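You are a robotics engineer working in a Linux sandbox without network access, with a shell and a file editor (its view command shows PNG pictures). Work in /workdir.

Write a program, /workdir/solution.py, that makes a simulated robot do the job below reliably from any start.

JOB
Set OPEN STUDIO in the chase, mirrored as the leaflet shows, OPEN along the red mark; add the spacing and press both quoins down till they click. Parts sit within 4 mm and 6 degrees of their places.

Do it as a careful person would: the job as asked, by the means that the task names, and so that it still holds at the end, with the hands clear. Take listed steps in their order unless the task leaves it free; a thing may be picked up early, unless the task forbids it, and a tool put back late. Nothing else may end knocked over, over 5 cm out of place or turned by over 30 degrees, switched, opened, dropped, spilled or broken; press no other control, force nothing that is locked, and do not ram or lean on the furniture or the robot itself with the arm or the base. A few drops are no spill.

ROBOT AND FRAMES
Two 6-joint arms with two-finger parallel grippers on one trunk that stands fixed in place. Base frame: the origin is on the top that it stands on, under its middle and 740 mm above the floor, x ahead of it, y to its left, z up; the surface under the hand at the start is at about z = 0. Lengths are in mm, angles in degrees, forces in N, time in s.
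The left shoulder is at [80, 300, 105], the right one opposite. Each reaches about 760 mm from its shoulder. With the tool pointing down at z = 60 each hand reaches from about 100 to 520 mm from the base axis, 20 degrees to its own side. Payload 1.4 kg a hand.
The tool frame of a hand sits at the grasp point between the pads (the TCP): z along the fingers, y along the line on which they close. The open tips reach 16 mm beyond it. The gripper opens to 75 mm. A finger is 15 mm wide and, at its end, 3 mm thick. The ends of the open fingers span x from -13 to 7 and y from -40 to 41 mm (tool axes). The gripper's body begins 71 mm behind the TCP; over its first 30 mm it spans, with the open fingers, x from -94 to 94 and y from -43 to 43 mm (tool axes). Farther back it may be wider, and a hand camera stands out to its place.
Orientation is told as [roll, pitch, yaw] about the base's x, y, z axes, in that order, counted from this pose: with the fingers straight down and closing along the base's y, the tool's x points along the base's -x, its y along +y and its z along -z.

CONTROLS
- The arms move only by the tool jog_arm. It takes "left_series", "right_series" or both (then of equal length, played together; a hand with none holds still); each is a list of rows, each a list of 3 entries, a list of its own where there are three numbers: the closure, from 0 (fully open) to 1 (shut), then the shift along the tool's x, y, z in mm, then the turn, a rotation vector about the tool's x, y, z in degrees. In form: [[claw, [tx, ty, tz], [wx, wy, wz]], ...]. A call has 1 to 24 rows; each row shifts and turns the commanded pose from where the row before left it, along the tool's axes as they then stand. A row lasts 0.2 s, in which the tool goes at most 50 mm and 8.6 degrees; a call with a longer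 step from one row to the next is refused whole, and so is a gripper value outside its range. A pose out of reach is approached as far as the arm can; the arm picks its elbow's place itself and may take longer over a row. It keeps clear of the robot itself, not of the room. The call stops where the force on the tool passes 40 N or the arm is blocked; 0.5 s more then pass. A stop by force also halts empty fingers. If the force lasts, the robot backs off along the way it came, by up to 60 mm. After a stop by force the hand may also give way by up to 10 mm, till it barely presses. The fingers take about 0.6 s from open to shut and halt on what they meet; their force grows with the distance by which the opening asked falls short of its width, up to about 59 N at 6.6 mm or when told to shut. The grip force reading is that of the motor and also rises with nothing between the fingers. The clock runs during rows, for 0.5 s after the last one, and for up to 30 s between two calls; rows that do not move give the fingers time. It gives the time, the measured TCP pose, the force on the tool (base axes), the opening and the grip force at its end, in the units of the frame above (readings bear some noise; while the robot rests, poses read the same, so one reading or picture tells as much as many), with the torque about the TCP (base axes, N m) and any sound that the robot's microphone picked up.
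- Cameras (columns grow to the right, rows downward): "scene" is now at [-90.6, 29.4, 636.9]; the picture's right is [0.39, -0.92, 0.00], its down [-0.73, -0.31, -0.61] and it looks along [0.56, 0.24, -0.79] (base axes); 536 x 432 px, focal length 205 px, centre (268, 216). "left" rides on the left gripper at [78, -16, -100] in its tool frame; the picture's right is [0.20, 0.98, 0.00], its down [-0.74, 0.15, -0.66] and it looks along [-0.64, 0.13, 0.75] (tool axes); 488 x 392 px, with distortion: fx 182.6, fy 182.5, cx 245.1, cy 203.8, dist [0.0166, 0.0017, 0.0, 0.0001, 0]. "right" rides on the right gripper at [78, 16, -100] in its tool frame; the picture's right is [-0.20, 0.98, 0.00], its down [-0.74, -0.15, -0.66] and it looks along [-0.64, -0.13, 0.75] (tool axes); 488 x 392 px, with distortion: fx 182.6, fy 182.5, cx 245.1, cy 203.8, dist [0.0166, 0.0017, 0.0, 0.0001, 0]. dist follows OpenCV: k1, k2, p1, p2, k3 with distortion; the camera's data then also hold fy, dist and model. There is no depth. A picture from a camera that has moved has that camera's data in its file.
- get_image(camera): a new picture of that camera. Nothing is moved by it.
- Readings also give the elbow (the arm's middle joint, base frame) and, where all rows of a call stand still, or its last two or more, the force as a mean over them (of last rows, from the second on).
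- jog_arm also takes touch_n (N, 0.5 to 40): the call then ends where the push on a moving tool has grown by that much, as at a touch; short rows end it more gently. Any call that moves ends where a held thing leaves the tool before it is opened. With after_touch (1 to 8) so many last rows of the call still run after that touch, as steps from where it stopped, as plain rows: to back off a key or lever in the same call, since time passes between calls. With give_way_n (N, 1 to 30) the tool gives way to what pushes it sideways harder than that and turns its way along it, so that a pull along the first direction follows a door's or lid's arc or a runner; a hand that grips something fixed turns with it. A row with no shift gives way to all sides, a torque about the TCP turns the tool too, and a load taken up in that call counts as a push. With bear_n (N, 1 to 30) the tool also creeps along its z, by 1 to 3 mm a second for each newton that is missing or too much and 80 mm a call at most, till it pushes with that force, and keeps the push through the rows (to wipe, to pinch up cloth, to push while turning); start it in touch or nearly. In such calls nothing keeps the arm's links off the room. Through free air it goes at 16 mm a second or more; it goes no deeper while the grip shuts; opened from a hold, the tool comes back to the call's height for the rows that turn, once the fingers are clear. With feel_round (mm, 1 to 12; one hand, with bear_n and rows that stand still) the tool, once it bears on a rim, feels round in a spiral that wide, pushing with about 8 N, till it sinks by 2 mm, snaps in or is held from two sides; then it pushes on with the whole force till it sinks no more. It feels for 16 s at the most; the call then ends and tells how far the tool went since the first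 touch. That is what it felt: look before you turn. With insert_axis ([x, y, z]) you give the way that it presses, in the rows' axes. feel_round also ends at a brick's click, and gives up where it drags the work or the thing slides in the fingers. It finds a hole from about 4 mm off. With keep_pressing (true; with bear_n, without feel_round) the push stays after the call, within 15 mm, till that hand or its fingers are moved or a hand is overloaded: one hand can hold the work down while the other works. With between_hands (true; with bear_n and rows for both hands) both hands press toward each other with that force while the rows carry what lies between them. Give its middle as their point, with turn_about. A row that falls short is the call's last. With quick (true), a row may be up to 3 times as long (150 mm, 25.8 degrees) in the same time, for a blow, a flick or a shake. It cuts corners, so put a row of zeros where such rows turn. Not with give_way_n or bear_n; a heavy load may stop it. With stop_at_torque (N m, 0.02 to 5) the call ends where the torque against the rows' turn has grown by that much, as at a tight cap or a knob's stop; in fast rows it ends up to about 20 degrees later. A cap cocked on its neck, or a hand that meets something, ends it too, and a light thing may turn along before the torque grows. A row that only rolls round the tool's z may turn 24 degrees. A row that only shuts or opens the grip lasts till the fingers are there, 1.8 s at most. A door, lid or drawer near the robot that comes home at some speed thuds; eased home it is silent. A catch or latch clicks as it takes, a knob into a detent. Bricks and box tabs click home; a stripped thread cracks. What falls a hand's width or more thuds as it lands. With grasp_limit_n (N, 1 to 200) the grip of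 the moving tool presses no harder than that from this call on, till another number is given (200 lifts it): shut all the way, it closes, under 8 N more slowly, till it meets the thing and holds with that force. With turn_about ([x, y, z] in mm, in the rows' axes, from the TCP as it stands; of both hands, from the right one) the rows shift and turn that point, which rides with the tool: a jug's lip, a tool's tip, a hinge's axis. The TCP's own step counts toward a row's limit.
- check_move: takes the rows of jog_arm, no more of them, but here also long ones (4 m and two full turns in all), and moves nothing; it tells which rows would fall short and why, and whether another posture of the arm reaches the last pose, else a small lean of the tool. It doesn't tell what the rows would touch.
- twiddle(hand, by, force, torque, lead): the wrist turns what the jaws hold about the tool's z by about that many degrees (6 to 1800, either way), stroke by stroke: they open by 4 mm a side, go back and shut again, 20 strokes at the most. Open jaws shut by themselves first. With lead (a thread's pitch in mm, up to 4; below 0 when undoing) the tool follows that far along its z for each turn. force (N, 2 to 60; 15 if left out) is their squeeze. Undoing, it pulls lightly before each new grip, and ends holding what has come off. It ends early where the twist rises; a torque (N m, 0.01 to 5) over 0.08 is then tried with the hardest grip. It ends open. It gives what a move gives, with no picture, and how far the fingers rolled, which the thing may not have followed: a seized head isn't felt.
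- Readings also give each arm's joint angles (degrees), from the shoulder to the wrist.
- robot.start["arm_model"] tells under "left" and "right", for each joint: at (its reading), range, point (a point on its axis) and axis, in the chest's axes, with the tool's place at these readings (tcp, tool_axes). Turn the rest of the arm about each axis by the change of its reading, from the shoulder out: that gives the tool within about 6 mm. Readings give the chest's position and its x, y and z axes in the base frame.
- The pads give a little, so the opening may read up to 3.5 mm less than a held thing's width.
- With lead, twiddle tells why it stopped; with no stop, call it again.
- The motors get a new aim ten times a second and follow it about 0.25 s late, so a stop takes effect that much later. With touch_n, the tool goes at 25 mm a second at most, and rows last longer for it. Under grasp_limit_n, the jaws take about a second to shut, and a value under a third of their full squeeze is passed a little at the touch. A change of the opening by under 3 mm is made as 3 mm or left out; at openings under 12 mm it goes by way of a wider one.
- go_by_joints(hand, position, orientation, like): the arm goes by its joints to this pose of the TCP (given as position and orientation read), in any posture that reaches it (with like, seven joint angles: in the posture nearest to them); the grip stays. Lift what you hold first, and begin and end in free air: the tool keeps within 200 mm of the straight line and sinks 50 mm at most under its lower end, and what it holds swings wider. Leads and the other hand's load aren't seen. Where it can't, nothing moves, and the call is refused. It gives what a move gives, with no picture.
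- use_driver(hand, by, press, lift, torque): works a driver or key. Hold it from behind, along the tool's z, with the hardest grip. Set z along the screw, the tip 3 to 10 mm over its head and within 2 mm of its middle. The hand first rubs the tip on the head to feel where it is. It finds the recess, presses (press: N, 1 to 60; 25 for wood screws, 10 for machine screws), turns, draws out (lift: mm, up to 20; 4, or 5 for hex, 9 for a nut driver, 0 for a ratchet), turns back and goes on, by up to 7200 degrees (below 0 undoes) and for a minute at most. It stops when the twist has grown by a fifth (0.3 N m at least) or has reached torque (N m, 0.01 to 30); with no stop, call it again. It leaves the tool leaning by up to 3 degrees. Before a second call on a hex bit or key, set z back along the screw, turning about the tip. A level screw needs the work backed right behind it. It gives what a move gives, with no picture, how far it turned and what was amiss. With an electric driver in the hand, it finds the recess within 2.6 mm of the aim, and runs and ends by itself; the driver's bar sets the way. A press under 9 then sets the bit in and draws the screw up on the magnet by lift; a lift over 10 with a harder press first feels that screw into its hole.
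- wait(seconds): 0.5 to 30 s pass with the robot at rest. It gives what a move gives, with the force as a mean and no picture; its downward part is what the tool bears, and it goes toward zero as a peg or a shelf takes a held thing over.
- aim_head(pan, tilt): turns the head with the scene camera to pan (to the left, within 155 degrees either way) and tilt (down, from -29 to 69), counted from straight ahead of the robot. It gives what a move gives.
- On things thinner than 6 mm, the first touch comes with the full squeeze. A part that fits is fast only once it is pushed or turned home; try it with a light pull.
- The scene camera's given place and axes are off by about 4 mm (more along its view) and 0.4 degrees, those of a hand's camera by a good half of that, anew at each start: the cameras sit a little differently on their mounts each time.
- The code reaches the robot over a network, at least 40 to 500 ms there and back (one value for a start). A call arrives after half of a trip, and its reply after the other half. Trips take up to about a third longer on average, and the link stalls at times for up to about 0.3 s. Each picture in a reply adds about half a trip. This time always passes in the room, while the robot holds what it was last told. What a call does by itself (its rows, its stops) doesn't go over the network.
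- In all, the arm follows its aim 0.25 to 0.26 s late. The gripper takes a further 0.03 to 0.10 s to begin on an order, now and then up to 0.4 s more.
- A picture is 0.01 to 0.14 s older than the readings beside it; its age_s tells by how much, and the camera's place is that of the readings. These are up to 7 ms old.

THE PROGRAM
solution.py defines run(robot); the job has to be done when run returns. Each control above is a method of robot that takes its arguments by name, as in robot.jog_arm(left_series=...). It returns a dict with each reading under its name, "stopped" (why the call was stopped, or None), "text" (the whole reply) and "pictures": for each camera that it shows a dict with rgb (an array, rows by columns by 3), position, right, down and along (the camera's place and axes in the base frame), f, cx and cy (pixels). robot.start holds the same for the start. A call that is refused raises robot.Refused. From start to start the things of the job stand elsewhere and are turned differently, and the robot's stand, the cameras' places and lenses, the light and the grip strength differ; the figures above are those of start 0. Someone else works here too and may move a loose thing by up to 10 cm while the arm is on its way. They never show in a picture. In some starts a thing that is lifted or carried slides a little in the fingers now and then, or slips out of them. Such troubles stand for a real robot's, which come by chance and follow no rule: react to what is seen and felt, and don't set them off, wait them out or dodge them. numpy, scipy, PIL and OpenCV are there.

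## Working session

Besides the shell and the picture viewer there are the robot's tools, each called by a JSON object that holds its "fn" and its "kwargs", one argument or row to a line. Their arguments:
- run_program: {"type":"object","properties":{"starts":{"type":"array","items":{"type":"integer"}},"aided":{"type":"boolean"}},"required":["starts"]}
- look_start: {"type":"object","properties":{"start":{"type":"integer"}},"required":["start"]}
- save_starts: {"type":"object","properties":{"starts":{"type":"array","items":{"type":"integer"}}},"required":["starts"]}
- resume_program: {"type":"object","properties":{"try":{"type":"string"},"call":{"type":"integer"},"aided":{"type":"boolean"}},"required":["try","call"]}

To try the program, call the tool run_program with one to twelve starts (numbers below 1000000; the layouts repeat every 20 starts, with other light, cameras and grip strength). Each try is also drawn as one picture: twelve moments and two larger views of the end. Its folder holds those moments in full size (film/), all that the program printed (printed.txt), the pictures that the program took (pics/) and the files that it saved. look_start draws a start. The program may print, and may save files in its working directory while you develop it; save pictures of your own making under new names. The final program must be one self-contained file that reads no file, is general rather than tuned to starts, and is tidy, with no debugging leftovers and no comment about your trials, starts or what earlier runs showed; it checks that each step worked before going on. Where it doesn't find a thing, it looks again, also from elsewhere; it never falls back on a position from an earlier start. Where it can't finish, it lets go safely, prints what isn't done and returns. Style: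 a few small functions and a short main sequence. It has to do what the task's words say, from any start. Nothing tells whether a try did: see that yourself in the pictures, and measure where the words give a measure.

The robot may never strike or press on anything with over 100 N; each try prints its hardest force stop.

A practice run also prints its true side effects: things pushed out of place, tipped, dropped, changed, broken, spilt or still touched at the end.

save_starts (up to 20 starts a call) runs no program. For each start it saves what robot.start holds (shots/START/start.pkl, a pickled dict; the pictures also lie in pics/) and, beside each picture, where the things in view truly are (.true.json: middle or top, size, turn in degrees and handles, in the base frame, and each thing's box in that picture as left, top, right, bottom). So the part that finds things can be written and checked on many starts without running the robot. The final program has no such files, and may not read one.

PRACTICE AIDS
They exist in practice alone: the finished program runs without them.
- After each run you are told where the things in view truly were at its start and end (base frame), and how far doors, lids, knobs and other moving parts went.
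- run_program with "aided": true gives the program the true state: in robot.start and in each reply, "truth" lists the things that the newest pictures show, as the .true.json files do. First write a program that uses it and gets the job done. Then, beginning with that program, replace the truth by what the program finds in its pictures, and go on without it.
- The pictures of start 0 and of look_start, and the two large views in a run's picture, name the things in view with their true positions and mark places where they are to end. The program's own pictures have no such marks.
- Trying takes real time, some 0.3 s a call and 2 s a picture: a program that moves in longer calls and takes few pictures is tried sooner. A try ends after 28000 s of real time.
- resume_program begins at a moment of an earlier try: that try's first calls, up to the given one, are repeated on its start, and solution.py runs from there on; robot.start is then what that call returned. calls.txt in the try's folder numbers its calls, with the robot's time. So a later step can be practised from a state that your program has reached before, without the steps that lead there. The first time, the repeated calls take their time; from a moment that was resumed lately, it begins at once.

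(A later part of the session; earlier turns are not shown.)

```bash
cd /workdir && sed -n 1,132p src/s3.py; cat src/s4.py src/s5.py
```

```text
# ---------------------------------------------------------------- what stands where

# The forme as the leaflet shows it: its parts in the order of setting, and their places in the chase.
FORME = [("blank", 75, 45), ("O", 50, 45), ("P", 21.5, 45), ("E", -4, 45), ("N", -31.5, 45), ("blank", -57, 45),
         ("reglet", 8.5, 17.5), ("S", 72, -10), ("T", 46.5, -10), ("U", 19.5, -10), ("D", -9, -10), ("I", -29.5, -10),
         ("O", -51, -10), ("blue bar", 8.5, -39.5), ("long quoin", 8.5, -57), ("short quoin", -76.5, 17.5)]
LINE_ENDS, QUOINS = (5, 6, 12, 13), ["long quoin", "short quoin"]
BARS = ["reglet", "blue bar"] + QUOINS
CELL, FAR = 4, 25
PLAN = grid(np.arange(-100, 850, CELL), np.arange(-350, 850, CELL), [0])[:, :, 0]
REACH = norm((PLAN - SHOULDER)[..., :2], axis=2)


def home(number):
    """A part's pose in the chase when the job is done."""
    kind, u, v = FORME[number]
    return shift(u, v, FLOOR + SHAPES[kind].half[Z]) @ spin(Z, 90 * (kind == "short quoin"))


def symmetries(kind):
    turns = [np.eye(4)] + [spin(Z, 180)] * (kind not in LETTERS or kind in "OINS")
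    return np.array(turns + [turn @ spin(X, 180) for turn in turns if SHAPES[kind].mask is None])


def legible(part):
    return part.kind in LETTERS and part.T[Z, Z] > .7


def unread(part):
    """Whether a part has its marks turned away, so that it may be taken for another or for lying otherwise."""
    return part.shape.mask is not None and part.T[Z, Z] < .7


def namesakes(kind):
    """The kinds that a part of this kind may prove to be once it is read."""
    return list(LETTERS) if kind in LETTERS else [kind]


def local(thing, points):
    return carry(np.linalg.inv(thing.T), points)


def beyond(thing, points):
    """How far points lie outside an upright thing's footprint; below 0 inside it."""
    return (np.abs(local(thing, points)[..., :2]) - thing.shape.half[:2]).max(-1)


def box_gap(points, lo, hi):
    out = np.maximum(lo - points, points - hi)
    return norm(np.maximum(out, 0), axis=-1) + np.minimum(out.max(-1), 0)


def box_points(lo, hi, step):
    """Points along the edges of a box."""
    points = grid(*[np.linspace(a, b, 2 + int((b - a) / step)) for a, b in zip(lo, hi)]).reshape(-1, 3)
    return points[((points == lo) | (points == hi)).sum(1) > 1]


def corners(thing):
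    return carry(thing.T, grid(*[[-1, 1]] * 3).reshape(-1, 3) * thing.shape.half)


def covers(thing, margin):
    """The cells of the plan within a margin of a thing."""
    mask = np.zeros(PLAN.shape[:2], np.uint8)
    hull = cv2.convexHull(((corners(thing) - PLAN[0, 0])[:, [Y, X]] / CELL * 16).astype(np.int32))
    cv2.fillConvexPoly(mask, hull, 1, shift=4)
    cv2.polylines(mask, [hull], True, 1, max(1, round(2 * margin / CELL)), shift=4)
    return mask > 0


def overlap(a, b):
    points = carry(between(b.T, a.T), grid(*[np.linspace(-.8, .8, 5)] * 3).reshape(-1, 3) * a.shape.half)
    return (np.abs(points) < b.shape.half).all(1).mean() > .15


def set_down(kind, x, y, turned, height):
    return Thing(kind, shift(x, y, height + np.abs(turned[Z, :3]) @ SHAPES[kind].half) @ turned)


def levelled(T):
    """The nearest way for a box to rest on one of its faces, and the angle to it."""
    up = T[:3, np.abs(T[Z, :3]).argmax()]
    up = up * np.sign(up[Z])
    angle, axis = np.degrees(np.arccos(min(up[Z], 1))), np.cross(up, (0, 0, 1))
    return twist(np.r_[0, 0, 0, axis * angle / (norm(axis) + 1e-12)]) @ shift(*-T[:3, 3]) @ T, angle


class Bench:
    """The furniture, the loose parts, and the parts that are set, by their number in the forme."""

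    def __init__(self, robot):
        self.board = self.chase = self.leaflet = None
        self.loose, self.forme, self.letdowns, self.heap = [], {}, [], np.zeros(PLAN.shape[:2])
        right = np.linspace(SHOULDER * (1, -1, 1), robot.start["right_position"], 6)
        self.posts = [(0, 0, 60, 90), (0, 0, 35, 700), (*SHOULDER[:2], 50, 400)] + [(x, y, 100, 420) for x, y, _ in right]

    def scene(self):
        return [*self.loose, *self.forme.values(), self.chase, self.board, TABLE]

    def missing(self):
        return Counter(kind for kind, _, _ in FORME) - Counter(thing.kind for thing in self.scene())

    def offset(self, number, part=None):
        """How far a part is from a home in the forme, along and about the chase's axes."""
        pose = between(self.chase.T, (part or self.forme[number]).T)
        turns = pose @ symmetries(FORME[number][0]) @ np.linalg.inv(home(number))
        return np.r_[pose[:3, 3] - home(number)[:3, 3], untwist(max(turns, key=np.trace))[3:]]

    def nearly_home(self, number, part):
        """Whether pushing will bring a part to a home in the forme."""
        middle, limit = (0, (12, 12, 10, 10, 10, 8)) if part.kind in QUOINS else ((-8, -10, 0, 0, 0, 0), (13, 15, 5, 10, 10, 20))
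        return part.kind == FORME[number][0] and (np.abs(self.offset(number, part) - middle) < limit).all()

    def add(self, part):
        """Takes up a part that was found: as set if it is nearly home, else as loose."""
        for number in range(len(FORME)):
            if number not in self.forme and (number == 0 or number - 1 in self.forme) and self.nearly_home(number, part):
                self.forme[number] = part
                break
        else:
            self.loose.append(part)
        self.rename()

    def rename(self):
        """Gives the letters that have not been read the names that are left over, going by their widths."""
        hidden = sorted((part for part in self.loose if part.kind in LETTERS and unread(part)), key=self.trust, reverse=True)
        self.loose = [part for part in self.loose if part not in hidden]
        for part in hidden:
            kinds = [kind for kind in self.missing() if kind in LETTERS] or [part.kind]


# ---------------------------------------------------------------- moving the arm

def line(A, B, n=25):
    d = untwist(between(A, B))
    return np.array([A @ twist(d * s) for s in np.linspace(0, 1, n)])


def steps_through(path):
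    """The steps of the tool from one set of motor angles to the next."""
    aims = forward(path)
    return np.array([untwist(between(a, b)) for a, b in zip(aims, aims[1:])])


def lifted(T, height):
    return shift(z=height) @ T


class Arm:
    """The left arm. Its poses are true ones; the calibration turns them into what the motors read."""

    def __init__(self, robot):
        self.robot, self.calibration, self.closure, self.pad_give, self.sounds = robot, Calibration(), 0, 1, []
        self.mount = self.given_mount = between(read_pose(robot.start), View(robot.start["pictures"]["left"]).T)
        self.note(robot.start)

    def note(self, reply):
        self.reply, self.q, self.opening = reply, backward(read_pose(reply)), reply["left_gripper_width"]
        self.borne = reply["left_wrist_force"][Z] > 4.5
        self.sounds += [(sound, self.T[:3, 3]) for sound in re.findall("snap|click|pop", str(reply.get("heard")))]

    @property
    def T(self):
        return self.calibration.pose(self.q)

    def play(self, steps, **options):
        """Whether the arm went through all the steps without falling short."""
        rows = [[self.closure, step[:3].tolist(), step[3:].tolist()] for step in steps]
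        for i in range(0, len(rows), 24):
            try:
                self.note(self.robot.jog_arm(left_series=rows[i:i + 24], **options))
            except self.robot.Refused as refusal:
                raise Trouble("a move was refused: %s" % refusal)
            if self.reply["stopped"]:
                raise Trouble("the arm was stopped: %s" % self.reply["stopped"])
            if any("out of reach" in key for key in self.reply):
                return False
        return True

    def allows(self, path, skip=0):
        """Whether the robot, which keeps the hand off its own body, would let it go through up to 24 sets of motor angles."""
        rows = [[self.closure, step[:3].tolist(), step[3:].tolist()] for step in steps_through(np.r_[[self.q], path])]
        short = self.robot.check_move(left_series=rows).get("left hand would fall short", "")
        return all(int(row) <= skip for row in re.findall(r"\d+", short.split("(")[0]))

    def follow(self, path, pace):
        """Moves through closely spaced motor angles, by about pace mm a row, slowly enough for the joints' give to keep up."""
        steps, give = steps_through(path), backward(self.calibration.pose(path)) - path
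        rows = np.max([norm(steps[:, :3], axis=1) / pace, norm(steps[:, 3:], axis=1) / min(7, pace / 2),
                       np.abs(np.diff(give, axis=0)).max(1) / .6], 0)
        clock = np.r_[0, np.cumsum(rows + 1e-6)]
        ease = [.3, .6] if clock[-1] > 3 else []
        ticks = np.cumsum([0, *ease, *[1] * int(clock[-1] + 1), *ease[::-1]])
        path = np.array([np.interp(ticks / ticks[-1] * clock[-1], clock, angles) for angles in path.T]).T
        arrived = self.play([*steps_through(path)] + [np.zeros(6)] * (1 + bool(ease)))
        if not arrived and norm(steps_through(np.array([self.q, path[-1]]))) > 10:
            raise NoWay("the arm fell short")

    def move(self, T, pace=15, within=np.inf):
        """Goes straight to a pose, and corrects till it is within so many mm of it or is borne up by something."""
        for _ in range(8):
            self.follow(self.calibration.joints(line(self.T, T)), pace)
            miss = untwist(between(self.T, T))
            if self.borne or max(norm(miss[:3]), norm(miss[3:])) < within:
                break

    def stroke(self, *poses):
        """Goes through poses without correcting, so that it presses gently where they lie beyond what it meets."""
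        for A, B in zip((self.T, *poses), poses):
            self.follow(self.calibration.joints(line(A, B)), 5)

    def open(self, width):
        closure = float(np.clip(1 - width / WIDEST, 0, 1))
        if closure != self.closure:
            self.closure = closure
            self.play([np.zeros(6)] * 2)

    def look(self):
        picture = self.robot.get_image(camera="left")["pictures"]["left"]
        self.q = backward(View(picture).T @ np.linalg.inv(self.given_mount))
        view = View(picture, self.T @ self.mount, self.q)
        view.hide_hand(self.T, self.opening)
        return view


def polar(azimuth, radius, z, roll=0, lean=0):
    """A pose of the tool about the arm's base, leaning outward."""
    return shift(*SHOULDER[:2]) @ spin(Z, azimuth) @ shift(radius, 0, z) @ spin(Y, 180 - lean) @ spin(Z, roll)


# ---------------------------------------------------------------- keeping clear of things

BODY = np.r_[box_points((-92, -45, -52), (7, 45, -51), 12)[::2], box_points((-90, -45, -250), (0, 45, -100), 50),
             box_points((72, -30, -122), (97, -2, -99), 15)]
HOVER, MARGINS, HIGH = 30, (12, 4), [(15, 85, 78, 0), (25, 62, 72, 0), (-2, 95, 82, 0), (5, 70, 80, 0)]


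def hand_points(inner, outer):
    """Points of the hand, with the room that its fingers take between two openings."""
    levels = np.array([16, 13, 10, 6, 2, -3, -9, -16, -24, -33, -43])
    backs, thicks = (np.interp(-levels, -FINGER[:, 0], FINGER[:, i]) for i in (1, 2))
    return np.r_[BODY, [(x, side * y, z) for z, back, thick in zip(levels, backs, thicks) for side in (-1, 1)
                        for x in np.linspace(back, 6.5, 4) for y in (inner / 2, outer / 2 + thick)]]


def hover(T):
    """The pose from which the tool comes in to T."""
    return lifted(T, HOVER) @ shift(z=-HOVER)


def strain(arm, *poses):
    """A cost for poses near the limits of the arm; infinite out of reach."""
    slack = np.min([arm.calibration.slack(T) for T in poses], 0)
    return np.where(slack > 1.5, np.maximum(16 - slack, 0) ** 2 / 100, np.inf)


def admits(arm, T, margin):
    """Whether the robot would let the hand come in to a pose and lift from it, with a margin toward its own body."""
    inward = [shift(*(post - T[:2, 3]) * margin / norm(post - T[:2, 3])) @ T for post in (SHOULDER[:2], 0)]
    end = arm.calibration.joints(np.array([hover(T), T @ shift(z=-25), *inward, T, lifted(T, HOVER)]))
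    stops = [arm.q, *[np.r_[max(q[0], -55), HIGH[0], q[5]] for q in (arm.q, end[0])], end[0]]
    return arm.allows(np.concatenate([np.linspace(a, b, 7)[1:] for a, b in zip(stops, stops[1:])] + [end[1:]]), 17)


def cheapest(arm, poses, cost, margins=MARGINS):
    """The index of the cheapest pose that the robot admits, with the widest of the margins that leaves any."""
    for margin, i in itertools.product(margins, np.argsort(cost, axis=None)[:60]):
        index = np.unravel_index(i, cost.shape)
        if cost[index] < np.inf and admits(arm, poses[index], margin):
            return index
    raise NoWay("no room for the hand")


def travel(arm, bench, T, load=np.zeros((0, 3))):
    """Goes to a pose over everything; load holds the points of a part in the hand."""
    a, b, points = arm.q, arm.calibration.joints(T), np.r_[hand_points(0, arm.opening), load]
    over = [[np.r_[max(q[0], least), posture, q[5]] for q in (a, b)] for least in (-180, -55) for posture in HIGH]
    best, route = -np.inf, None
    for stops in [[]] + [[(a + b) / 2 - (0, rise, 0, 0, 0, 0)] for rise in (4, 8)] + [[(c + d) / 2] for c, d in over] + over:
        stops = [a, *stops, b]
        path = np.concatenate([np.linspace(c, d, 32) for c, d in zip(stops, stops[1:])])
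        poses = arm.calibration.pose(path)
        room, tip = bench.room(poses, points), poses[:, :3, 3]
        wanted = np.min([room[i] - 2 + .1 * norm(tip - tip[i], axis=1) for i in (0, -1)], 0)
        margin = (room - np.minimum(wanted, FAR - 3)).min()
        if margin > best and room.min() > min(room[0], room[-1], 5) - 2 and arm.allows(path[3::4]):
            best, route = margin, path
        if best >= 0:
            break
    if route is None:
        raise NoWay("no clear way")
    arm.follow(route, 30 if len(load) else 40)


def look_at(arm, bench, target, distance, side=(0, 0, 0)):
    """Takes a picture of a point from above or from a side; gives a list of it, empty where the hand can't get there."""
    yaw, pitch, roll = grid(range(0, 360, 15), range(-45, 31, 15), range(-30, 31, 15)).reshape(-1, 3).T
    poses = shift(*target) @ spin(Z, yaw) @ spin(Y, 180 + pitch) @ spin(X, roll) @ shift(*-carry(arm.mount, distance * np.array([0, -.36, .93])))
    sight, wish = ((poses @ arm.mount)[:, :3, 3] - target) / distance, np.add(side, (0, 0, 1))
    cost = strain(arm, poses) + 8 * (1 - sight @ wish / norm(wish)) + (pitch ** 2 + roll ** 2) / 2500
    cost += np.abs(arm.calibration.joints(poses) - arm.q).max(1) / 200
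    cost[bench.room(poses, hand_points(0, WIDEST)) < FAR - 5] = np.inf
    for T in poses[[i for i in np.argsort(cost)[:12:3] if cost[i] < 10]]:
        with suppress(NoWay):
            travel(arm, bench, T)
            arm.open(WIDEST)
            return [arm.look()]
    return []
```

```bash
cd /workdir && cat src/s6.py src/s7.py
```

```text
# ---------------------------------------------------------------- taking stock

def recalibrate(arm, bench, views):
    """Calibrates the arm on the board, the chase and the letters that stand flat; views[0] is the scene camera's."""
    letters = [part for part in bench.loose if sure(part) and part.flat]
    for thing, sigma in [(bench.board, (20, 20, .05, .02, .02, 3)), (bench.chase, (20, 20, 1.5, 2, 2, 5))] + [(part, (5, 5, .1, .2, .2, 3)) for part in letters]:
        thing.rest, thing.sigma = thing.T, sigma
    for scales in (3, 2, 2, 1.5, 1, 1), (1.5, 1, 1):
        arm.calibration = calibrate(arm.calibration, arm.mount, views, [bench.chase, bench.board, *letters], bench.scene(), scales)


def find_feet(arm, bench):
    """Finds the furniture, calibrates the arm on it and takes stock for the first time."""
    arm.follow(np.linspace(arm.q, arm.calibration.joints(polar(95, 260, 140)), 40), 40)
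    overview = View(arm.robot.get_image(camera="scene")["pictures"]["scene"])
    overview.given = overview.T
    board = bench.board = find_board(overview)
    chase = bench.chase = find_chase(overview, board, board.T, 300, 180)
    bench.leaflet, bench.heap = find_leaflet(overview, board), find_heaps(overview)
    x, y, _ = chase.place - SHOULDER
    views = []
    for turn, out, z, roll in [(25, 0, 130, -70), (10, -40, 150, 0), (0, 40, 115, 0), (-10, -30, 125, 20), (-25, 0, 130, 70)]:
        travel(arm, bench, polar(np.degrees(np.arctan2(y, x)) + turn, np.clip(np.hypot(x, y), 250, 320) + out, z, roll))
        views.append(arm.look())
    arm.mount = finger_mount(views, arm.mount, arm.opening)
    for view in views:
        tool = arm.calibration.pose(view.q)
        view.T = tool @ arm.mount
        swing_onto(view, [chase, board], bench.scene(), tool)
        align(view, [chase, board], bench.scene(), (10, 10, 10, 3, 3, 3), (6, 5, 4, 4, 3, 3, 2, 2, 2))
    for more in (False, True):
        views += survey(arm, bench, 0) if more else []
        recalibrate(arm, bench, [overview] + views)
        bench.leaflet, bench.heap = find_leaflet(overview, board), find_heaps(overview)
    fit(bench.leaflet, [overview] + views, [board, TABLE], (20, 20, 3, 3, .1, 4), scales=(12, 12, 8, 8, 6, 4, 3, 2, 2))
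    take_stock(arm, bench, views)
    recalibrate(arm, bench, [overview] + views)


def survey(arm, bench, attempt):
    """Pictures of the board and the table around it; each attempt takes them from elsewhere."""
    views, (du, dv) = [], [(0, 0), (80, -50), (-60, 20)][attempt % 3]
    for row, v in enumerate((90, -60, -210)):
        for u in (-330, -165, 0, 165, 330)[::1 - 2 * (row % 2)]:
            target = carry(bench.board.T, (u + du, v + dv, 10))
            if norm(target - SHOULDER) > 170 and norm(target) > 130:
                views += look_at(arm, bench, target, 220)
    return views


def study(arm, bench, part, views, kinds):
    """Adds close views of a part from both sides, and decides anew which of the kinds it is and how it rests."""
    length = part.T[:3, X if part.kind in BARS else Y]
    side = .8 * (np.cross(length, (0, 0, 1)) if abs(length[Z]) < .7 else part.T[:3, Z])
    bench.loose.append(part)
    close = [view for sign in (1, -1) for view in look_at(arm, bench, part.place, 130 + part.shape.radius, sign * side)]
    bench.loose.remove(part)
    if not close:
        return None
    views += close
    options = [identify(kinds, part.place, views, bench)]
    for model in part, options[0]:
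        fresh = [option for option in lookalikes(model, kinds) if model is part or not overlap(model, part)]
        options += [refit(option, best_views(model, views), bench) for option in fresh]
    part = likeliest(options, views, bench)
    return part if part.score > .5 and not any(overlap(part, other) for other in bench.scene()[:-3]) else None


def still_there(part, views, bench):
    """Whether the views show a part at or near its known place, which they then correct."""
    views, (axes, least) = best_views(part, views), (np.eye(4), .52) if part in bench.loose else (bench.chase.T, .45)
    seen = fit_along(part, views, bench.scene(), (4, 4, .2, .3, .3, 4), axes)
    # A blank shows little outline, so its colour has a say.
    if part.kind == "blank":
        least += np.mean([stain(seen, view) for view in views]) - .12
    there = seen.score > least and seen.expected > 10 and norm(seen.place - part.place) < 10
    if there:
        part.T, part.score = seen.T, seen.score
    return there


def glances(arm, bench, place, views):
    """The views at hand, then new ones of a place, from above and from two sides."""
    sides = np.zeros(3), *bench.chase.T[:3, :2].T * -.5
    return filter(None, itertools.chain([views], (look_at(arm, bench, place, 170, side) for side in sides)))


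def confirm(arm, bench, part, views):
    """Whether a loose part is still there; if not, it is forgotten."""
    if not any(still_there(part, some, bench) for some in glances(arm, bench, part.place, views)):
        bench.forget(part)
    return part in bench.loose


def rocked(bench):
    """The chase's other way to rest if half of it overhangs the board: tipped down to the table, or level again."""
    edges = bench.board.T @ spin(Z, np.arange(0, 360, 90)) @ shift(bench.board.shape.half[[X, Y, X, Y]], 0, BOARD_TOP / 2)
    edge = max(edges, key=lambda edge: between(edge, bench.chase.T)[X, 3])
    chase = bench.chase.at(between(edge, bench.chase.T))
    tilt = np.degrees(np.arcsin(chase.T[X, Z]))
    if tilt > 3:
        yield edge @ spin(Y, -tilt) @ chase.T
    elif chase.place[X] > -18:
        yield edge @ spin(Y, np.degrees(np.arcsin(BOARD_TOP / corners(chase)[:, X].max())) - tilt) @ chase.T


def sight_chase(bench, views, *held):
    """Whether the views show the chase; they then correct its place, and with it the forme's."""
    seen = [bench.chase.at(T) for T in (bench.chase.T, *rocked(bench))]
    for chase in seen:
        fit(chase, best_views(bench.chase, views), [*held, *bench.scene()[:-3], bench.board], (4, 4, .06, .03, .03, 3))
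    chase = max(seen, key=lambda chase: chase.score + .03 * (chase is seen[0]))
    if chase.score > .4:
        bench.move_chase(chase.T)
    return chase.score > .4


def seek_chase(bench, views):
    """Finds the chase after it has been moved."""
    before, found = bench.chase.T, [find_chase(view, bench.board, bench.chase.T, 130, 42) for view in best_views(bench.chase, views)]
    bench.move_chase(max(found, key=lambda chase: chase.expected * (chase.score - .4)).T)
    if not sight_chase(bench, views):
        bench.move_chase(before)
        raise Trouble("the chase is missing")


def inspect(arm, bench, numbers, views=()):
    """Measures set parts, in new views if need be; those that are not nearly home are forgotten and given back."""
    found = False
    for views in glances(arm, bench, np.mean([bench.forme[n].place for n in numbers], 0), views):
        if sight_chase(bench, views):
            found = True
            numbers = [n for n in numbers if not (still_there(bench.forme[n], views, bench) and bench.nearly_home(n, bench.forme[n]))]
        if not numbers:
            break
    if not found:
        raise Trouble("the chase is not where it was")
    return [bench.forme.pop(n) for n in numbers]


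def take_stock(arm, bench, views):
    """Forgets the parts that are no longer where they were, and finds those that are missing."""
    for view in views:
        view.hide(bench.leaflet)
    if not sight_chase(bench, views):
        seek_chase(bench, views)
    for part in list(bench.loose):
        confirm(arm, bench, part, views)
    if bench.forme:
        inspect(arm, bench, list(bench.forme))
    weak = []
    for part in find_parts(views, bench) if bench.missing() else []:
        kinds = [kind for kind in bench.missing() if (kind in BARS) == (part.kind in BARS)]
        if not (sure(part) and part.kind in kinds):
            part = kinds and study(arm, bench, part, views, sorted({name for kind in kinds for name in namesakes(kind)}))
        if part:
            (bench.add if bench.trust(part) > .66 else weak.append)(part)
    for part in sorted(weak, key=bench.trust, reverse=True):
        if set(namesakes(part.kind)) & set(bench.missing()) and not any(overlap(part, other) for other in bench.scene()[:-3]):
            bench.add(part)
    # A part that is hemmed in by later ones and shows nowhere else can only be in its place.
    for number in range(max(bench.forme, default=0)):
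        if number not in bench.forme and FORME[number][0] in bench.missing():
            bench.forme[number] = Thing(FORME[number][0], bench.chase.T @ home(number))


# ---------------------------------------------------------------- choosing how to hold a part

PAD, SPARE, REGRASP = shift(-1.5, 0, 11), 12, 4
FINGER_FACE = np.array([(x, 0, z) for z in range(-9, 16, 2) for x in np.arange(5.5, np.interp(-z, -FINGER[:, 0], FINGER[:, 1]), -2)])


def grasps(kind):
    """The poses of the tool in a part's frame that hold it, the widths they close on, and how poorly each holds."""
    shape, found = SHAPES[kind], []
    lo, hi, _ = shape.boxes[0]
    turns = (spin(Y, np.arange(0, 360, 10))[:, None] @ spin(Z, np.array([0, 180])) @ np.linalg.inv(PAD)).reshape(-1, 4, 4)
    for axis in np.flatnonzero(shape.half < 25):
        frame, others = np.eye(4)[:, [(axis + 2) % 3, axis, (axis + 1) % 3, 3]], np.arange(3) != axis
        spots = [[-35, -15, 0, 15, 35] if b > 25 else [*np.linspace(a + 4, b - 4, 3)] + [b - 2] * (kind in QUOINS) + [a + 1.5, b - 1.5] * int(b < 7)
                 for a, b in zip(lo, hi)]
        spots = grid(*[[0] if i == axis else spots[i] for i in range(3)])
        G = (shift(*spots.reshape(-1, 3).T)[:, None] @ frame @ turns).reshape(-1, 4, 4)
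        face = carry(G, FINGER_FACE)[..., others]
        touching = ((face > lo[others]) & (face < hi[others])).all(-1)
        lever = norm((face * touching[..., None]).sum(1), axis=1) / touching.sum(1)
        cost = np.maximum(60 - touching.sum(1), 0) ** 2 / 900 + (lever / 25) ** 2 + 2 * (axis == Z and kind in LETTERS)
        clear = carry(np.linalg.inv(G), corners(Thing(kind, np.eye(4))))[..., Z].min(1) > -45
        found.append((G[clear], np.full(clear.sum(), 2 * shape.half[axis]), cost[clear]))
    return [np.concatenate(column) for column in zip(*found)]


def awkwardness(arm, bench, poses, widths, spare, but=None, least=1):
    """A cost for having the fingers at poses, opened by spare more than the widths; infinite where they lack the least room."""
    lean = np.degrees(np.arccos(np.clip(-poses[..., Z, Z], -1, 1)))
    cost = np.where(lean < 61, (lean / 35) ** 2, np.inf)
    cost[cost < np.inf] += strain(arm, poses[cost < np.inf], hover(poses[cost < np.inf]))
    for width in np.unique(widths):
        for back in (0, 15):
            some = (cost < np.inf) & (widths == width)
            room = bench.room(poses[some] @ shift(z=-back), hand_points(width, width + spare), but)
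            cost[some] += np.where(room > least, np.maximum(5 - room, 0) ** 2 / 6 + 10 * np.maximum(1 - room, 0), np.inf)
    return cost


def vetted(arm, poses, cost, handicap):
    """The costs of poses; of those close to the arm's base only the best few stay, and only if the robot admits them."""
    close = (norm(poses[..., :2, 3] - SHOULDER[:2], axis=-1) < 230) & (cost < np.inf)
    for rank, i in enumerate(np.flatnonzero(close)[np.argsort((cost + handicap)[close])]):
        margins = (margin for margin in MARGINS if rank < 30 and admits(arm, poses.reshape(-1, 4, 4)[i], margin))
        cost.flat[i] += (MARGINS[0] - next(margins, -np.inf)) / 3
    return cost


def resting_poses(bench, part):
    """Poses at two free spots in which a part can be put down to be taken anew, and how shaky each is."""
    taken = bench.heap > 0
    for thing in [*bench.scene()[:-2], bench.leaflet]:
        taken |= covers(thing, 0) & (thing is not part)
    edge = beyond(bench.board, PLAN)
    free = np.minimum(CELL * cv2.distanceTransform(1 - taken.astype(np.uint8), cv2.DIST_L2, 5), np.minimum(np.abs(edge) + 10, 215 - edge))
    free = np.minimum(free, norm(PLAN, axis=2) - 100) - part.shape.radius
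    poses = []
    for radius in (280, 380):
        spot = PLAN.reshape(-1, 3)[(np.minimum(free, 60) - ((REACH - radius) / 16) ** 2).argmax()]
        for face, yaw in itertools.product([np.eye(4), spin(X, 90), spin(X, -90), spin(Y, 90), spin(Y, -90)], range(0, 360, 20)):
            poses.append(set_down(part.kind, *spot[:2], spin(Z, yaw) @ face, bench.ground(spot)).T)
    poses = np.array(poses)
    return poses, np.abs(poses[:, Z, :3]) @ part.shape.half / 25


class Plan:
    """How to take a part, and where to put it down on the way, so as to bring it to one of its goals."""

    def __init__(self, arm, bench, part, goals):
        G, widths, poor = grasps(part.kind)
        slants = grid(*[[0, -10, 10, -20, 20]] * 2).reshape(-1, 2)
        approaches = G @ (PAD @ spin(X, slants[:, 0]) @ spin(Z, slants[:, 1]) @ np.linalg.inv(PAD))[:, None]
        take = awkwardness(arm, bench, part.T @ approaches, widths, SPARE, part, -3) + poor
        take += ((norm(slants, axis=1) * part.shape.radius / 220) ** 2)[:, None]
        # A part with marks goes into the chase only after they have been seen from above.
        self.stops, self.after = np.r_[goals, [part.T]], np.r_[np.full(len(goals), np.inf if unread(part) else 0), 50]
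        onward = direct = vetted(arm, goals[:, None] @ G, awkwardness(arm, bench, goals[:, None] @ G, widths, 3, part), poor).min(0)
        # Only the fingers tell for certain on which of its long faces a blank rests.
        self.gauging = part.kind == "blank" and not part.gauged and take[:, widths < 25].min() < 12
        if self.gauging:
            onward = np.where(widths < 25, 0, np.inf)
        elif unread(part) or (take + direct).min() > REGRASP + 1 + (poor + direct).min():
            rests, shaky = resting_poses(bench, part)
            handling = awkwardness(arm, bench, rests[:, None] @ G, widths, SPARE, part)
            leaving, onward = np.where((rests[:, Z, Z, None] < .7) & unread(part), np.inf, direct), np.inf
            for _ in range(3):
                after = REGRASP + shaky + (handling + poor + np.minimum(leaving, onward)).min(1)
                onward = (handling + after[:, None]).min(0)
            onward = np.minimum(onward, direct + self.after[0])
            self.stops, self.after = np.r_[self.stops, rests], np.r_[self.after, after]
        slant, best = cheapest(arm, part.T @ approaches, take + onward)
        self.cost = take[slant, best] + onward[best]
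        self.part, self.grasp, self.approach, self.width = part, G[best], approaches[slant, best], widths[best]
        self.spare = SPARE + norm(slants[slant]) / 2

    def next_stop(self, arm, bench, grasp, reached):
        """The number of the best stop for the part as it really is held, and how far above it to let go."""
        rises, detour = np.array([[0], [2], [5]]), np.arange(len(self.stops)) != reached
        poses = lifted(self.stops @ grasp, rises)
        rise, stop = cheapest(arm, poses, awkwardness(arm, bench, poses, self.width, 1) + self.after + rises / 2 + 2 * detour, [2])
        return stop, rises[rise, 0]
```

```bash
cd /workdir && cat src/s8.py src/s9.py; cat dev/mk.sh dev/spy.py
```

```text
# ---------------------------------------------------------------- handling parts

def grip(arm, bench, plan):
    """Shuts the fingers on a loose part as planned; gives the tool's pose in the part's frame."""
    part = plan.part
    arm.open(plan.width + plan.spare)
    travel(arm, bench, hover(part.T @ plan.approach))
    if not confirm(arm, bench, part, [arm.look()]):
        raise Trouble("the %s is not where it was" % part.kind)
    T = part.T @ plan.approach
    arm.open(plan.width + plan.spare)
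    if norm(untwist(between(arm.T, hover(T)))) > 25:
        travel(arm, bench, hover(T))
    arm.move(T @ shift(z=-25), within=1.2)
    bench.loose.remove(part)
    arm.move(T, 8, within=1.5)
    miss = untwist(between(T, arm.T))
    arm.open(0)
    return plan.grasp @ twist(miss * (1, 0, 1, 0, 1, 0))


def gauge(arm, bench, plan):
    """The gripped part as its width shows it to rest: the same one, or one like it on another face."""
    part, across = plan.part, (plan.part.T @ plan.grasp)[:3, Y]
    excess = lambda p: arm.opening + arm.pad_give - 2 * np.abs(across @ p.T[:3, :3]) @ p.shape.half
    if part.kind not in LETTERS:
        part = min([part, *lookalikes(part, [part.kind])], key=lambda p: abs(excess(p)) + .1 * (p is not part) - .01 * p.T[Z, Z])
    if not -3 < excess(part) < 1.5:
        bench.letdowns.append(part.place)
        raise Trouble("the fingers missed the %s" % part.kind)
    if plan.width == 42:
        arm.pad_give = np.clip(arm.pad_give - excess(part) / 2, 0, 3)
    part.gauged |= plan.width < 25
    return part


def carry_over(arm, bench, part, T, grasp):
    travel(arm, bench, hover(T @ grasp), carry(np.linalg.inv(grasp), box_points(-part.shape.half, part.shape.half, 12)))


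def sight_held(arm, bench, part, grasp, view):
    """The held part as a view shows it; it is taken to have slid along the fingers only if that is plain."""
    for slide in (1, .1):
        held = fit_along(part.at(arm.T @ np.linalg.inv(grasp)), [view], bench.scene(), (3, .3, 3 * slide, .4, 8 * slide, .4), arm.T, .01)
        slid = untwist(between(grasp, between(held.T, arm.T)))
        if abs(slid[Z]) > 4 or abs(slid[4]) > 8:
            break
    return held


def bring(arm, bench, plan, grasp):
    """Lifts the gripped part and carries it over its next stop; gives the stop's number and the tool's pose in its frame."""
    reached = None
    with suppress(NoWay):
        arm.move(lifted(arm.T, HOVER))
    for _ in range(4):
        stop, rise = plan.next_stop(arm, bench, grasp, reached)
        if stop == reached:
            return stop, between(plan.stops[stop], lifted(plan.stops[stop] @ grasp, rise))
        carry_over(arm, bench, plan.part, plan.stops[stop], grasp)
        reached, view = stop, arm.look()
        held = sight_held(arm, bench, plan.part, grasp, view)
        grasp = between(held.T, arm.T)
        if plan.after[stop] == 0 and not sight_chase(bench, [view], held):
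            raise Trouble("the chase is not where it was")
    raise Trouble("the %s keeps sliding" % plan.part.kind)


def lower(arm, T, leeway=8):
    """Brings a held part to just over its rest with the tool at T; gives T, raised if the part has touched down already."""
    arm.move(lifted(T, 28), within=1.2)
    arm.move(lifted(T, 4), 10, within=1)
    early = between(shift(*T[:3, 3]), arm.T)[Z, 3] * arm.borne
    if early > leeway:
        arm.move(lifted(T, 60))
        raise Trouble("something is in the way")
    return lifted(T, early)


def put_back(arm, bench, part, grasp):
    """Takes the held part back to where it came from."""
    carry_over(arm, bench, part, part.T, grasp)
    put_down(arm, lower(arm, part.T @ grasp, np.inf))
    bench.loose.append(part)


def put_down(arm, T, slide=None):
    """Sets a lowered part down with the tool at T and lets go; it may first slide it sideways against something."""
    if slide is None:
        arm.stroke(lifted(T, -1.5))
    else:
        T, way = shift(*slide) @ T, slide / norm(slide)
        arm.stroke(shift(*way * OVERSHOOT) @ lifted(T, 4), shift(*way) @ lifted(T, -1.5))
    let_go(arm, 5)


def let_go(arm, spare):
    arm.open(arm.opening + spare)
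    T = arm.T
    arm.move(T @ shift(z=-25), 8)
    arm.move(hover(T))


def fingertip(arm, bench, frames, leans):
    """The best pose of the shut fingers with their tips at one of the frames, closing along its y axis."""
    turns = spin(Z, np.array([0, 180]))[:, None] @ spin(Y, 180 - np.array(leans)) @ shift(z=-TIP)
    poses = frames[:, None, None] @ turns
    return poses[cheapest(arm, poses, awkwardness(arm, bench, poses, 0, 0))]


def back_off(arm):
    """Lets go and draws the hand away from whatever it was at."""
    with suppress(Trouble):
        arm.open(arm.opening + 8 * (arm.opening > 5))
    with suppress(Trouble):
        arm.move(arm.T @ shift(z=-25), 8)
    with suppress(Trouble):
        arm.follow(np.linspace(arm.q, arm.q - (0, 8, 0, 0, 0, 0)), 15)


# ---------------------------------------------------------------- setting the forme

SIDE_GAP, BAR_GAP, END_GAP, QUOIN_DROP, OVERSHOOT = 5, 7.5, 8, 9.5, 5


def landing(bench, number):
    """The poses in the chase to which a part is lowered: clear of the others, or for a quoin just inside its gap."""
    kind, _, v = FORME[number]
    behind = [bench.offset(n)[X] for n in bench.forme if n == number - 1 and FORME[n][2] == v]
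    gap = BAR_GAP if kind in BARS else SIDE_GAP - min([0] + behind)
    return (shift(z=QUOIN_DROP) if kind in QUOINS else shift(-gap, -END_GAP)) @ home(number) @ symmetries(kind)


def settle(arm, bench, part, before):
    """Takes up a part that was put down to be taken anew; one that has turned its marks into sight is read again."""
    if unread(before) and not unread(part):
        part = study(arm, bench, part, [], namesakes(part.kind))
    if not part:
        raise Trouble("the %s is not where it was put" % before.kind)
    bench.add(part)


def best_plan(arm, bench, number):
    """The easiest way to fetch a part for a place in the forme; parts that can't be taken are left to be found anew."""
    kind, plans = FORME[number][0], []
    parts = [part for part in bench.loose if part.kind == kind]
    for part in parts:
        with suppress(NoWay):
            plans.append(Plan(arm, bench, part, bench.chase.T @ landing(bench, number)))
    if not plans:
        for part in parts:
            bench.forget(part)
        raise Trouble("the %s %s" % (kind, "can't be taken" if parts else "is missing"))
    return min(plans, key=lambda plan: plan.cost)


def set_part(arm, bench, number):
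    """Brings a part into the chase, turning it or fetching it nearer on the way if need be."""
    for _ in range(10):
        plan = best_plan(arm, bench, number)
        grasp = grip(arm, bench, plan)
        part = gauge(arm, bench, plan)
        if plan.gauging or part is not plan.part:
            let_go(arm, 8)
            bench.loose.append(part)
            continue
        try:
            stop, grasp = bring(arm, bench, plan, grasp)
            T = lower(arm, plan.stops[stop] @ grasp)
        except Trouble:
            if arm.opening > plan.width - 5:
                put_back(arm, bench, part, grasp)
            raise
        if plan.after[stop] == 0:
            return put_in(arm, bench, number, landing(bench, number)[stop], T)
        put_down(arm, T)
        settle(arm, bench, part.at(plan.stops[stop]), part)
    raise Trouble("the %s did not come right" % FORME[number][0])


def put_in(arm, bench, number, pose, T):
    """Slides the part that was lowered to a pose in the chase against its neighbour, and checks that it stays there."""
    kind, u, _ = FORME[number]
    rest = (0, 0, -QUOIN_DROP) if kind in QUOINS else (u - pose[X, 3], 0, 0)
    put_down(arm, T, None if kind in QUOINS else bench.chase.T[:3, :3] @ rest)
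    bench.forme[number] = Thing(kind, bench.chase.T @ shift(*rest) @ pose)
    check(arm, bench, [number], [arm.look()])


def check(arm, bench, numbers, views=()):
    for part in inspect(arm, bench, numbers, views):
        raise Trouble("the %s is not where it was put" % part.kind)


def push(arm, bench, number, axis, overshoot):
    """Pushes a set part home along an axis of the chase with the shut fingertips; tells whether there was room for them."""
    part, miss, clearance = bench.forme[number], bench.offset(number)[axis], 3
    way, gap = bench.chase.T[:3, axis] * -np.sign(miss), abs(miss)
    spot = local(bench.chase, part.place - way * (np.abs(way @ part.T[:3, :3]) @ part.shape.half + 4 + clearance))
    heights = FLOOR + np.array([8, 13.5] + [19.5] * (part.kind in QUOINS))
    try:
        T = fingertip(arm, bench, bench.chase.T @ shift(*spot[:2], heights) @ spin(Z, 90 * (axis == X)), range(-30, 31, 15))
    except NoWay:
        return False
    arm.open(0)
    travel(arm, bench, lifted(T, 25))
    arm.move(lifted(T, 18), within=1)
    with suppress(NoWay):
        arm.stroke(T, shift(*way * (clearance + gap + overshoot)) @ T, shift(*way * gap) @ T)
    arm.move(lifted(arm.T, 25))
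    part.T = shift(*way * gap) @ part.T
    return True


def close_up(arm, bench, number):
    """Pushes a part against its neighbour if it stands off; after the last of a line, the whole line is pushed home."""
    whole = number in LINE_ENDS
    line = [n for n in range(number + 1) if FORME[n][2] == FORME[number][2]] if whole else [number]
    upward = whole and number + 1 not in bench.forme
    for overshoot in OVERSHOOT * np.array([1, 1.5, 2]):
        pushes = [(n, Y) for n in line if upward and bench.offset(n)[Y] < -.8]
        pushes += [(number, X)] * int(bench.offset(number)[X] < (-1.2 if whole else -4))
        if not any([push(arm, bench, n, axis, overshoot) for n, axis in pushes]):
            break
        check(arm, bench, line)


def tighten(arm, bench):
    """Looks the forme over and pushes home what stands off, so that a quoin finds its gap."""
    check(arm, bench, list(bench.forme))
    for number in LINE_ENDS:
        close_up(arm, bench, number)


def locked(arm, bench):
    """The numbers of the quoins that have clicked and not popped out again; a sound is put down to the nearest that can make it."""
    numbers = set()
    for sound, place in arm.sounds:
        able = [n for n, (kind, _, _) in enumerate(FORME) if kind in QUOINS and (n in numbers) == (sound == "pop")]
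        numbers ^= set(sorted(able, key=lambda n: norm(local(bench.chase, place) - home(n)[:3, 3]))[:1])
    return numbers


def press(arm, bench, number):
    """Presses a quoin down by its ribs till it has clicked, which it does only near the middle of its gap."""
    along = QUOINS.index(FORME[number][0])
    for spot, tolerance, overshoot in (0, 2.2, 2), (10, 1.2, 3), (-10, 1.2, 4):
        if abs(bench.offset(number)[along]) > tolerance and number not in locked(arm, bench):
            with suppress(NoWay):
                push(arm, bench, number, along, overshoot)
        quoin = bench.forme[number]
        frames = quoin.T @ shift(spot, 0, quoin.shape.half[Z] + 10) @ spin(Z, np.array([0, 90]))
        # These leans keep the wrist nearly over the fingertips, which would slide off otherwise.
        T = fingertip(arm, bench, frames, (5, 14, 23))
        arm.open(0)
        travel(arm, bench, lifted(T, 20))
        arm.move(T, 8, within=1)
        arm.stroke(lifted(T, -8))
        for force in 12, 21, 30, 30:
            arm.play([np.zeros(6)] * 12, bear_n=force)
            if number in locked(arm, bench):
                break
        with suppress(NoWay):
            arm.move(lifted(arm.T, 40), 8, within=10)
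            arm.move(lifted(T, 25), within=10)
        if number in locked(arm, bench):
            return
        check(arm, bench, [number])
    raise Trouble("the %s does not click" % quoin.kind)




# ---------------------------------------------------------------- the job

def work(arm, bench, last, attempt):
    """Does what is still to be done up to a part of the forme; another attempt begins by taking stock."""
    if attempt:
        take_stock(arm, bench, survey(arm, bench, attempt))
    for number, (kind, _, _) in enumerate(FORME[:last + 1]):
        if number not in bench.forme:
            if kind in QUOINS:
                tighten(arm, bench)
            set_part(arm, bench, number)
        if kind not in QUOINS and number + 1 not in bench.forme and (attempt or number == last):
            close_up(arm, bench, number)
        if kind in QUOINS and number not in locked(arm, bench):
            press(arm, bench, number)
    if len(locked(arm, bench)) < sum(kind in QUOINS for kind, _, _ in FORME[:last + 1]):
        raise Trouble("a quoin has popped out")


def persist(arm, step, attempts):
    """Whether a step works within so many attempts; after each failure the hand is drawn clear."""
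    for attempt in range(attempts):
        try:
            step(attempt)
            return True
        except Exception as trouble:
            print("Setback:", trouble)
            back_off(arm)
    return False


def review(arm, bench, attempt):
    """Takes a last look at the forme; another attempt first puts right what it can."""
    work(arm, bench, len(FORME) - 1, attempt)
    check(arm, bench, list(bench.forme))
    for fault in undone(arm, bench):
        raise Trouble(fault)


def park(arm, bench):
    travel(arm, bench, arm.calibration.pose(np.r_[40, HIGH[0], 0]))
    arm.open(WIDEST)


def undone(arm, bench):
    for number, (kind, _, _) in enumerate(FORME):
        if number not in bench.forme or norm(bench.offset(number)[:3]) > 4 or norm(bench.offset(number)[3:]) > 6:
            yield "the %s is not in its place" % kind
        elif kind in QUOINS and number not in locked(arm, bench):
            yield "the %s has not clicked" % kind


def run(robot):
    arm, bench = Arm(robot), Bench(robot)
    if persist(arm, lambda attempt: find_feet(arm, bench), 3):
        if all(persist(arm, lambda attempt: work(arm, bench, number, attempt), 6) for number in range(len(FORME))):
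            persist(arm, lambda attempt: review(arm, bench, attempt), 3)
        persist(arm, lambda attempt: park(arm, bench), 2)
    faults = list(undone(arm, bench))
    print("Not done: " + "; ".join(faults) if faults else "The forme is set and locked.")
#!/bin/bash
cd /workdir; cat src/s*.py "$@" > solution.py; python -m pyflakes solution.py 2>/dev/null; python -c "import solution"


# ---- dev harness
import pickle as _pk, time as _time, traceback as _tb
np.set_printoptions(precision=1, suppress=True, linewidth=220)
_log = open('log.txt', 'w'); _S = dict(t=0, n=0, truth={}, pics=[], t0=_time.time(), calls=[])
def say(*a): print('[%d c%d r%d]' % (_S['t'], _S['n'], _time.time() - _S['t0']), *a, file=_log, flush=True)
class Spy:
    def __init__(self, robot): self.robot, self.start, self.Refused, self.last = robot, robot.start, robot.Refused, robot.start
    def jog_arm(self, **k):
        _S['n'] += 1; r = self.last = self.robot.jog_arm(**k); _S['t'] = r.get('t', 0)
        _S['calls'].append((_S['n'], k, {a: b for a, b in r.items() if a.startswith('left') or a in ('t', 'stopped', 'text')}))
        extra = [a for a in r if not a.startswith(('left_', 'right_', 'chest', 'head', 'left joints allow', 'stops so far')) and a not in ('t', 'stopped', 'text', 'pictures', 'truth')]
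        if r['stopped'] or extra: say('   !', r['stopped'], {a: r[a] for a in extra})
        return r
    def get_image(self, **k):
        _S['n'] += 1; g = self.robot.get_image(**k); g.update({a: v for a, v in self.last.items() if a not in g}); g['call'] = _S['n']
        for p in g['pictures'].values(): p['rgb'] = np.asarray(p['rgb'])
        _S['pics'].append(g); _S['truth'] = g.get('truth', []); return g
    def check_move(self, **k):
        _S['n'] += 1; r = self.robot.check_move(**k)
        if 'left hand would fall short' in r: _S['short'] = _S.get('short', 0) + 1
        return r
    def __getattr__(self, name):
        def call(**k):
            _S['n'] += 1; return getattr(self.robot, name)(**k)
        return call
def _yaw(T): return np.degrees(np.arctan2(T[1, 0], T[0, 0]))
def _tilt(T): return np.degrees(np.arccos(np.clip(T[2, 2], -1, 1)))
def _d(p): return 'None' if p is None else '%s %s y%.0f t%.0f s%.2f' % (p.kind, p.place, _yaw(p.T), _tilt(p.T), getattr(p, 'score', -1))
def _wrap(name, before=None, after=None):
    f = globals()[name]
    def g(*a, **k):
        x = before(*a, **k) if before else None
        r = f(*a, **k)
        if after: after(r, x, *a, **k)
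        return r
    globals()[name] = g
def _pack(arm, bench):
    th = lambda p: (p.kind, p.T)
    return dict(cal=arm.calibration.values, mount=arm.mount, given=arm.given_mount, closure=arm.closure, board=th(bench.board), chase=th(bench.chase), leaflet=th(bench.leaflet),
                loose=[th(p) for p in bench.loose], forme={n: th(p) for n, p in bench.forme.items()}, heap=bench.heap.astype(np.float16), posts=bench.posts)
_states = {}
def _snap(arm, bench, *a, **k):
    _states[_S['n']] = _pack(arm, bench); _S['arm'], _S['bench'] = arm, bench
def _look(self, _f=Arm.look):
    v = _f(self); v.call = _S['n']; _S['pics'][-1].update(T=v.T, tool=self.T, opening=self.opening); return v
Arm.look = _look
def _move(self, T, pace=15, within=np.inf, _f=Arm.move):
    n = _S['n']; r = _f(self, T, pace, within); m = untwist(between(self.T, T))
    _S.setdefault('moves', []).append((_S['n'], _S['n'] - n, within, m, T))
    if _S['n'] - n > 4: say('   move calls', _S['n'] - n, m)
    return r
Arm.move = _move
_wrap('find_feet', None, lambda r, x, arm, bench: say('feet', arm.calibration.values, _d(bench.chase)))
_wrap('find_parts', None, lambda r, x, *a: say('candidates', '; '.join('%s %.2f' % (p.kind, p.score) for p in r)))
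_wrap('study', lambda arm, bench, part, *a: (_snap(arm, bench), _d(part))[1], lambda r, x, *a: say('  study', x, '->', _d(r)))
_wrap('take_stock', lambda arm, bench, views: (_snap(arm, bench), say('stock views', [v.call for v in views])), lambda r, x, arm, bench, views: say('stock missing', dict(bench.missing())))
_wrap('set_part', lambda arm, bench, n: (_snap(arm, bench), say('SET', n, FORME[n][0], 'refusals', _S.get('short', 0))), lambda r, x, arm, bench, n: n in bench.forme and say('  offset', bench.offset(n)[[0, 1, 5]], 's%.2f' % bench.forme[n].score))
_wrap('grip', lambda arm, bench, plan: (_snap(arm, bench), plan.part.T, say('  pick', _d(plan.part), 'cost %.1f spare %.0f lean %.0f' % (plan.cost, plan.spare, 180 - _tilt(plan.part.T @ plan.approach)), 'pad', carry(plan.grasp, PAD[:3, 3])))[1],
      lambda r, x, arm, bench, plan: say('  held %.1f/%.0f' % (arm.opening, plan.width), 'seen', untwist(between(x, plan.part.T))[[0, 1, 2]], 's%.2f' % plan.part.score))
_wrap('still_there', None, lambda r, x, part, *a: r or say('    NOT THERE', _d(part), 'seen', _d(_S['seen']), 'exp %.0f' % _S['seen'].expected))
_wrap('bring', None, lambda r, x, arm, bench, plan, grasp: say('  stop', r[0], 'after %.1f' % plan.after[r[0]], 'slid', untwist(between(grasp, r[1]))[::2], 's%.2f' % _S['held']))
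_wrap('sight_chase', lambda bench, *a: bench.chase.T, lambda r, x, bench, *a: norm(untwist(between(x, bench.chase.T))) > 2 and say('    chase', untwist(between(x, bench.chase.T)), bench.chase.place, 'y%.1f t%.1f' % (_yaw(bench.chase.T), _tilt(bench.chase.T))))
_wrap('push', lambda arm, bench, n, axis, *a: say('  push', n, axis, bench.offset(n)[[0, 1, 5]]))
_wrap('close_up', lambda arm, bench, n: (_snap(arm, bench), _S['n'])[1], lambda r, x, arm, bench, n: _S['n'] > x and say('  closed', *[bench.offset(m)[[0, 1, 5]] for m in range(n + 1) if m in bench.forme and FORME[m][2] == FORME[n][2]]))
_wrap('park', lambda arm, bench: _snap(arm, bench), lambda r, x, arm, bench: say('FINAL', *[bench.offset(m)[[0, 1, 5]] for m in sorted(bench.forme)]))
_wrap('sight_held', None, lambda r, x, *a: _S.update(held=r.score))
_wrap('fit_along', None, lambda r, x, *a: _S.update(seen=r))
_wrap('tighten', lambda arm, bench: (_snap(arm, bench), say('TIGHTEN')), lambda r, x, arm, bench: say('  tight', *[bench.offset(m)[[0, 1, 5]] for m in LINE_ENDS]))
_wrap('lower', None, lambda r, x, arm, T: arm.borne and say('  borne', r[2, 3] - T[2, 3]))
_wrap('press', lambda arm, bench, n: (_snap(arm, bench), say('PRESS', n)))
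_print = print
def print(*a, **k):
    if 'file' not in k: say('PRINT', *a)
    if len(a) > 1 and isinstance(a[1], Exception) and not isinstance(a[1], Trouble): say('BUG', ''.join(_tb.format_exception(a[1]))[-900:])
    _print(*a, **k)
_run = run
def run(robot):
    try:
        _run(Spy(robot))
    except Exception:
        say(_tb.format_exc()); _print(_tb.format_exc()[-600:])
    finally:
        say('END'); _pk.dump(dict(start=robot.start, pics=_S['pics'], states=_states, calls=_S['calls'], moves=_S.get('moves')), open('log.pkl', 'wb'))
```

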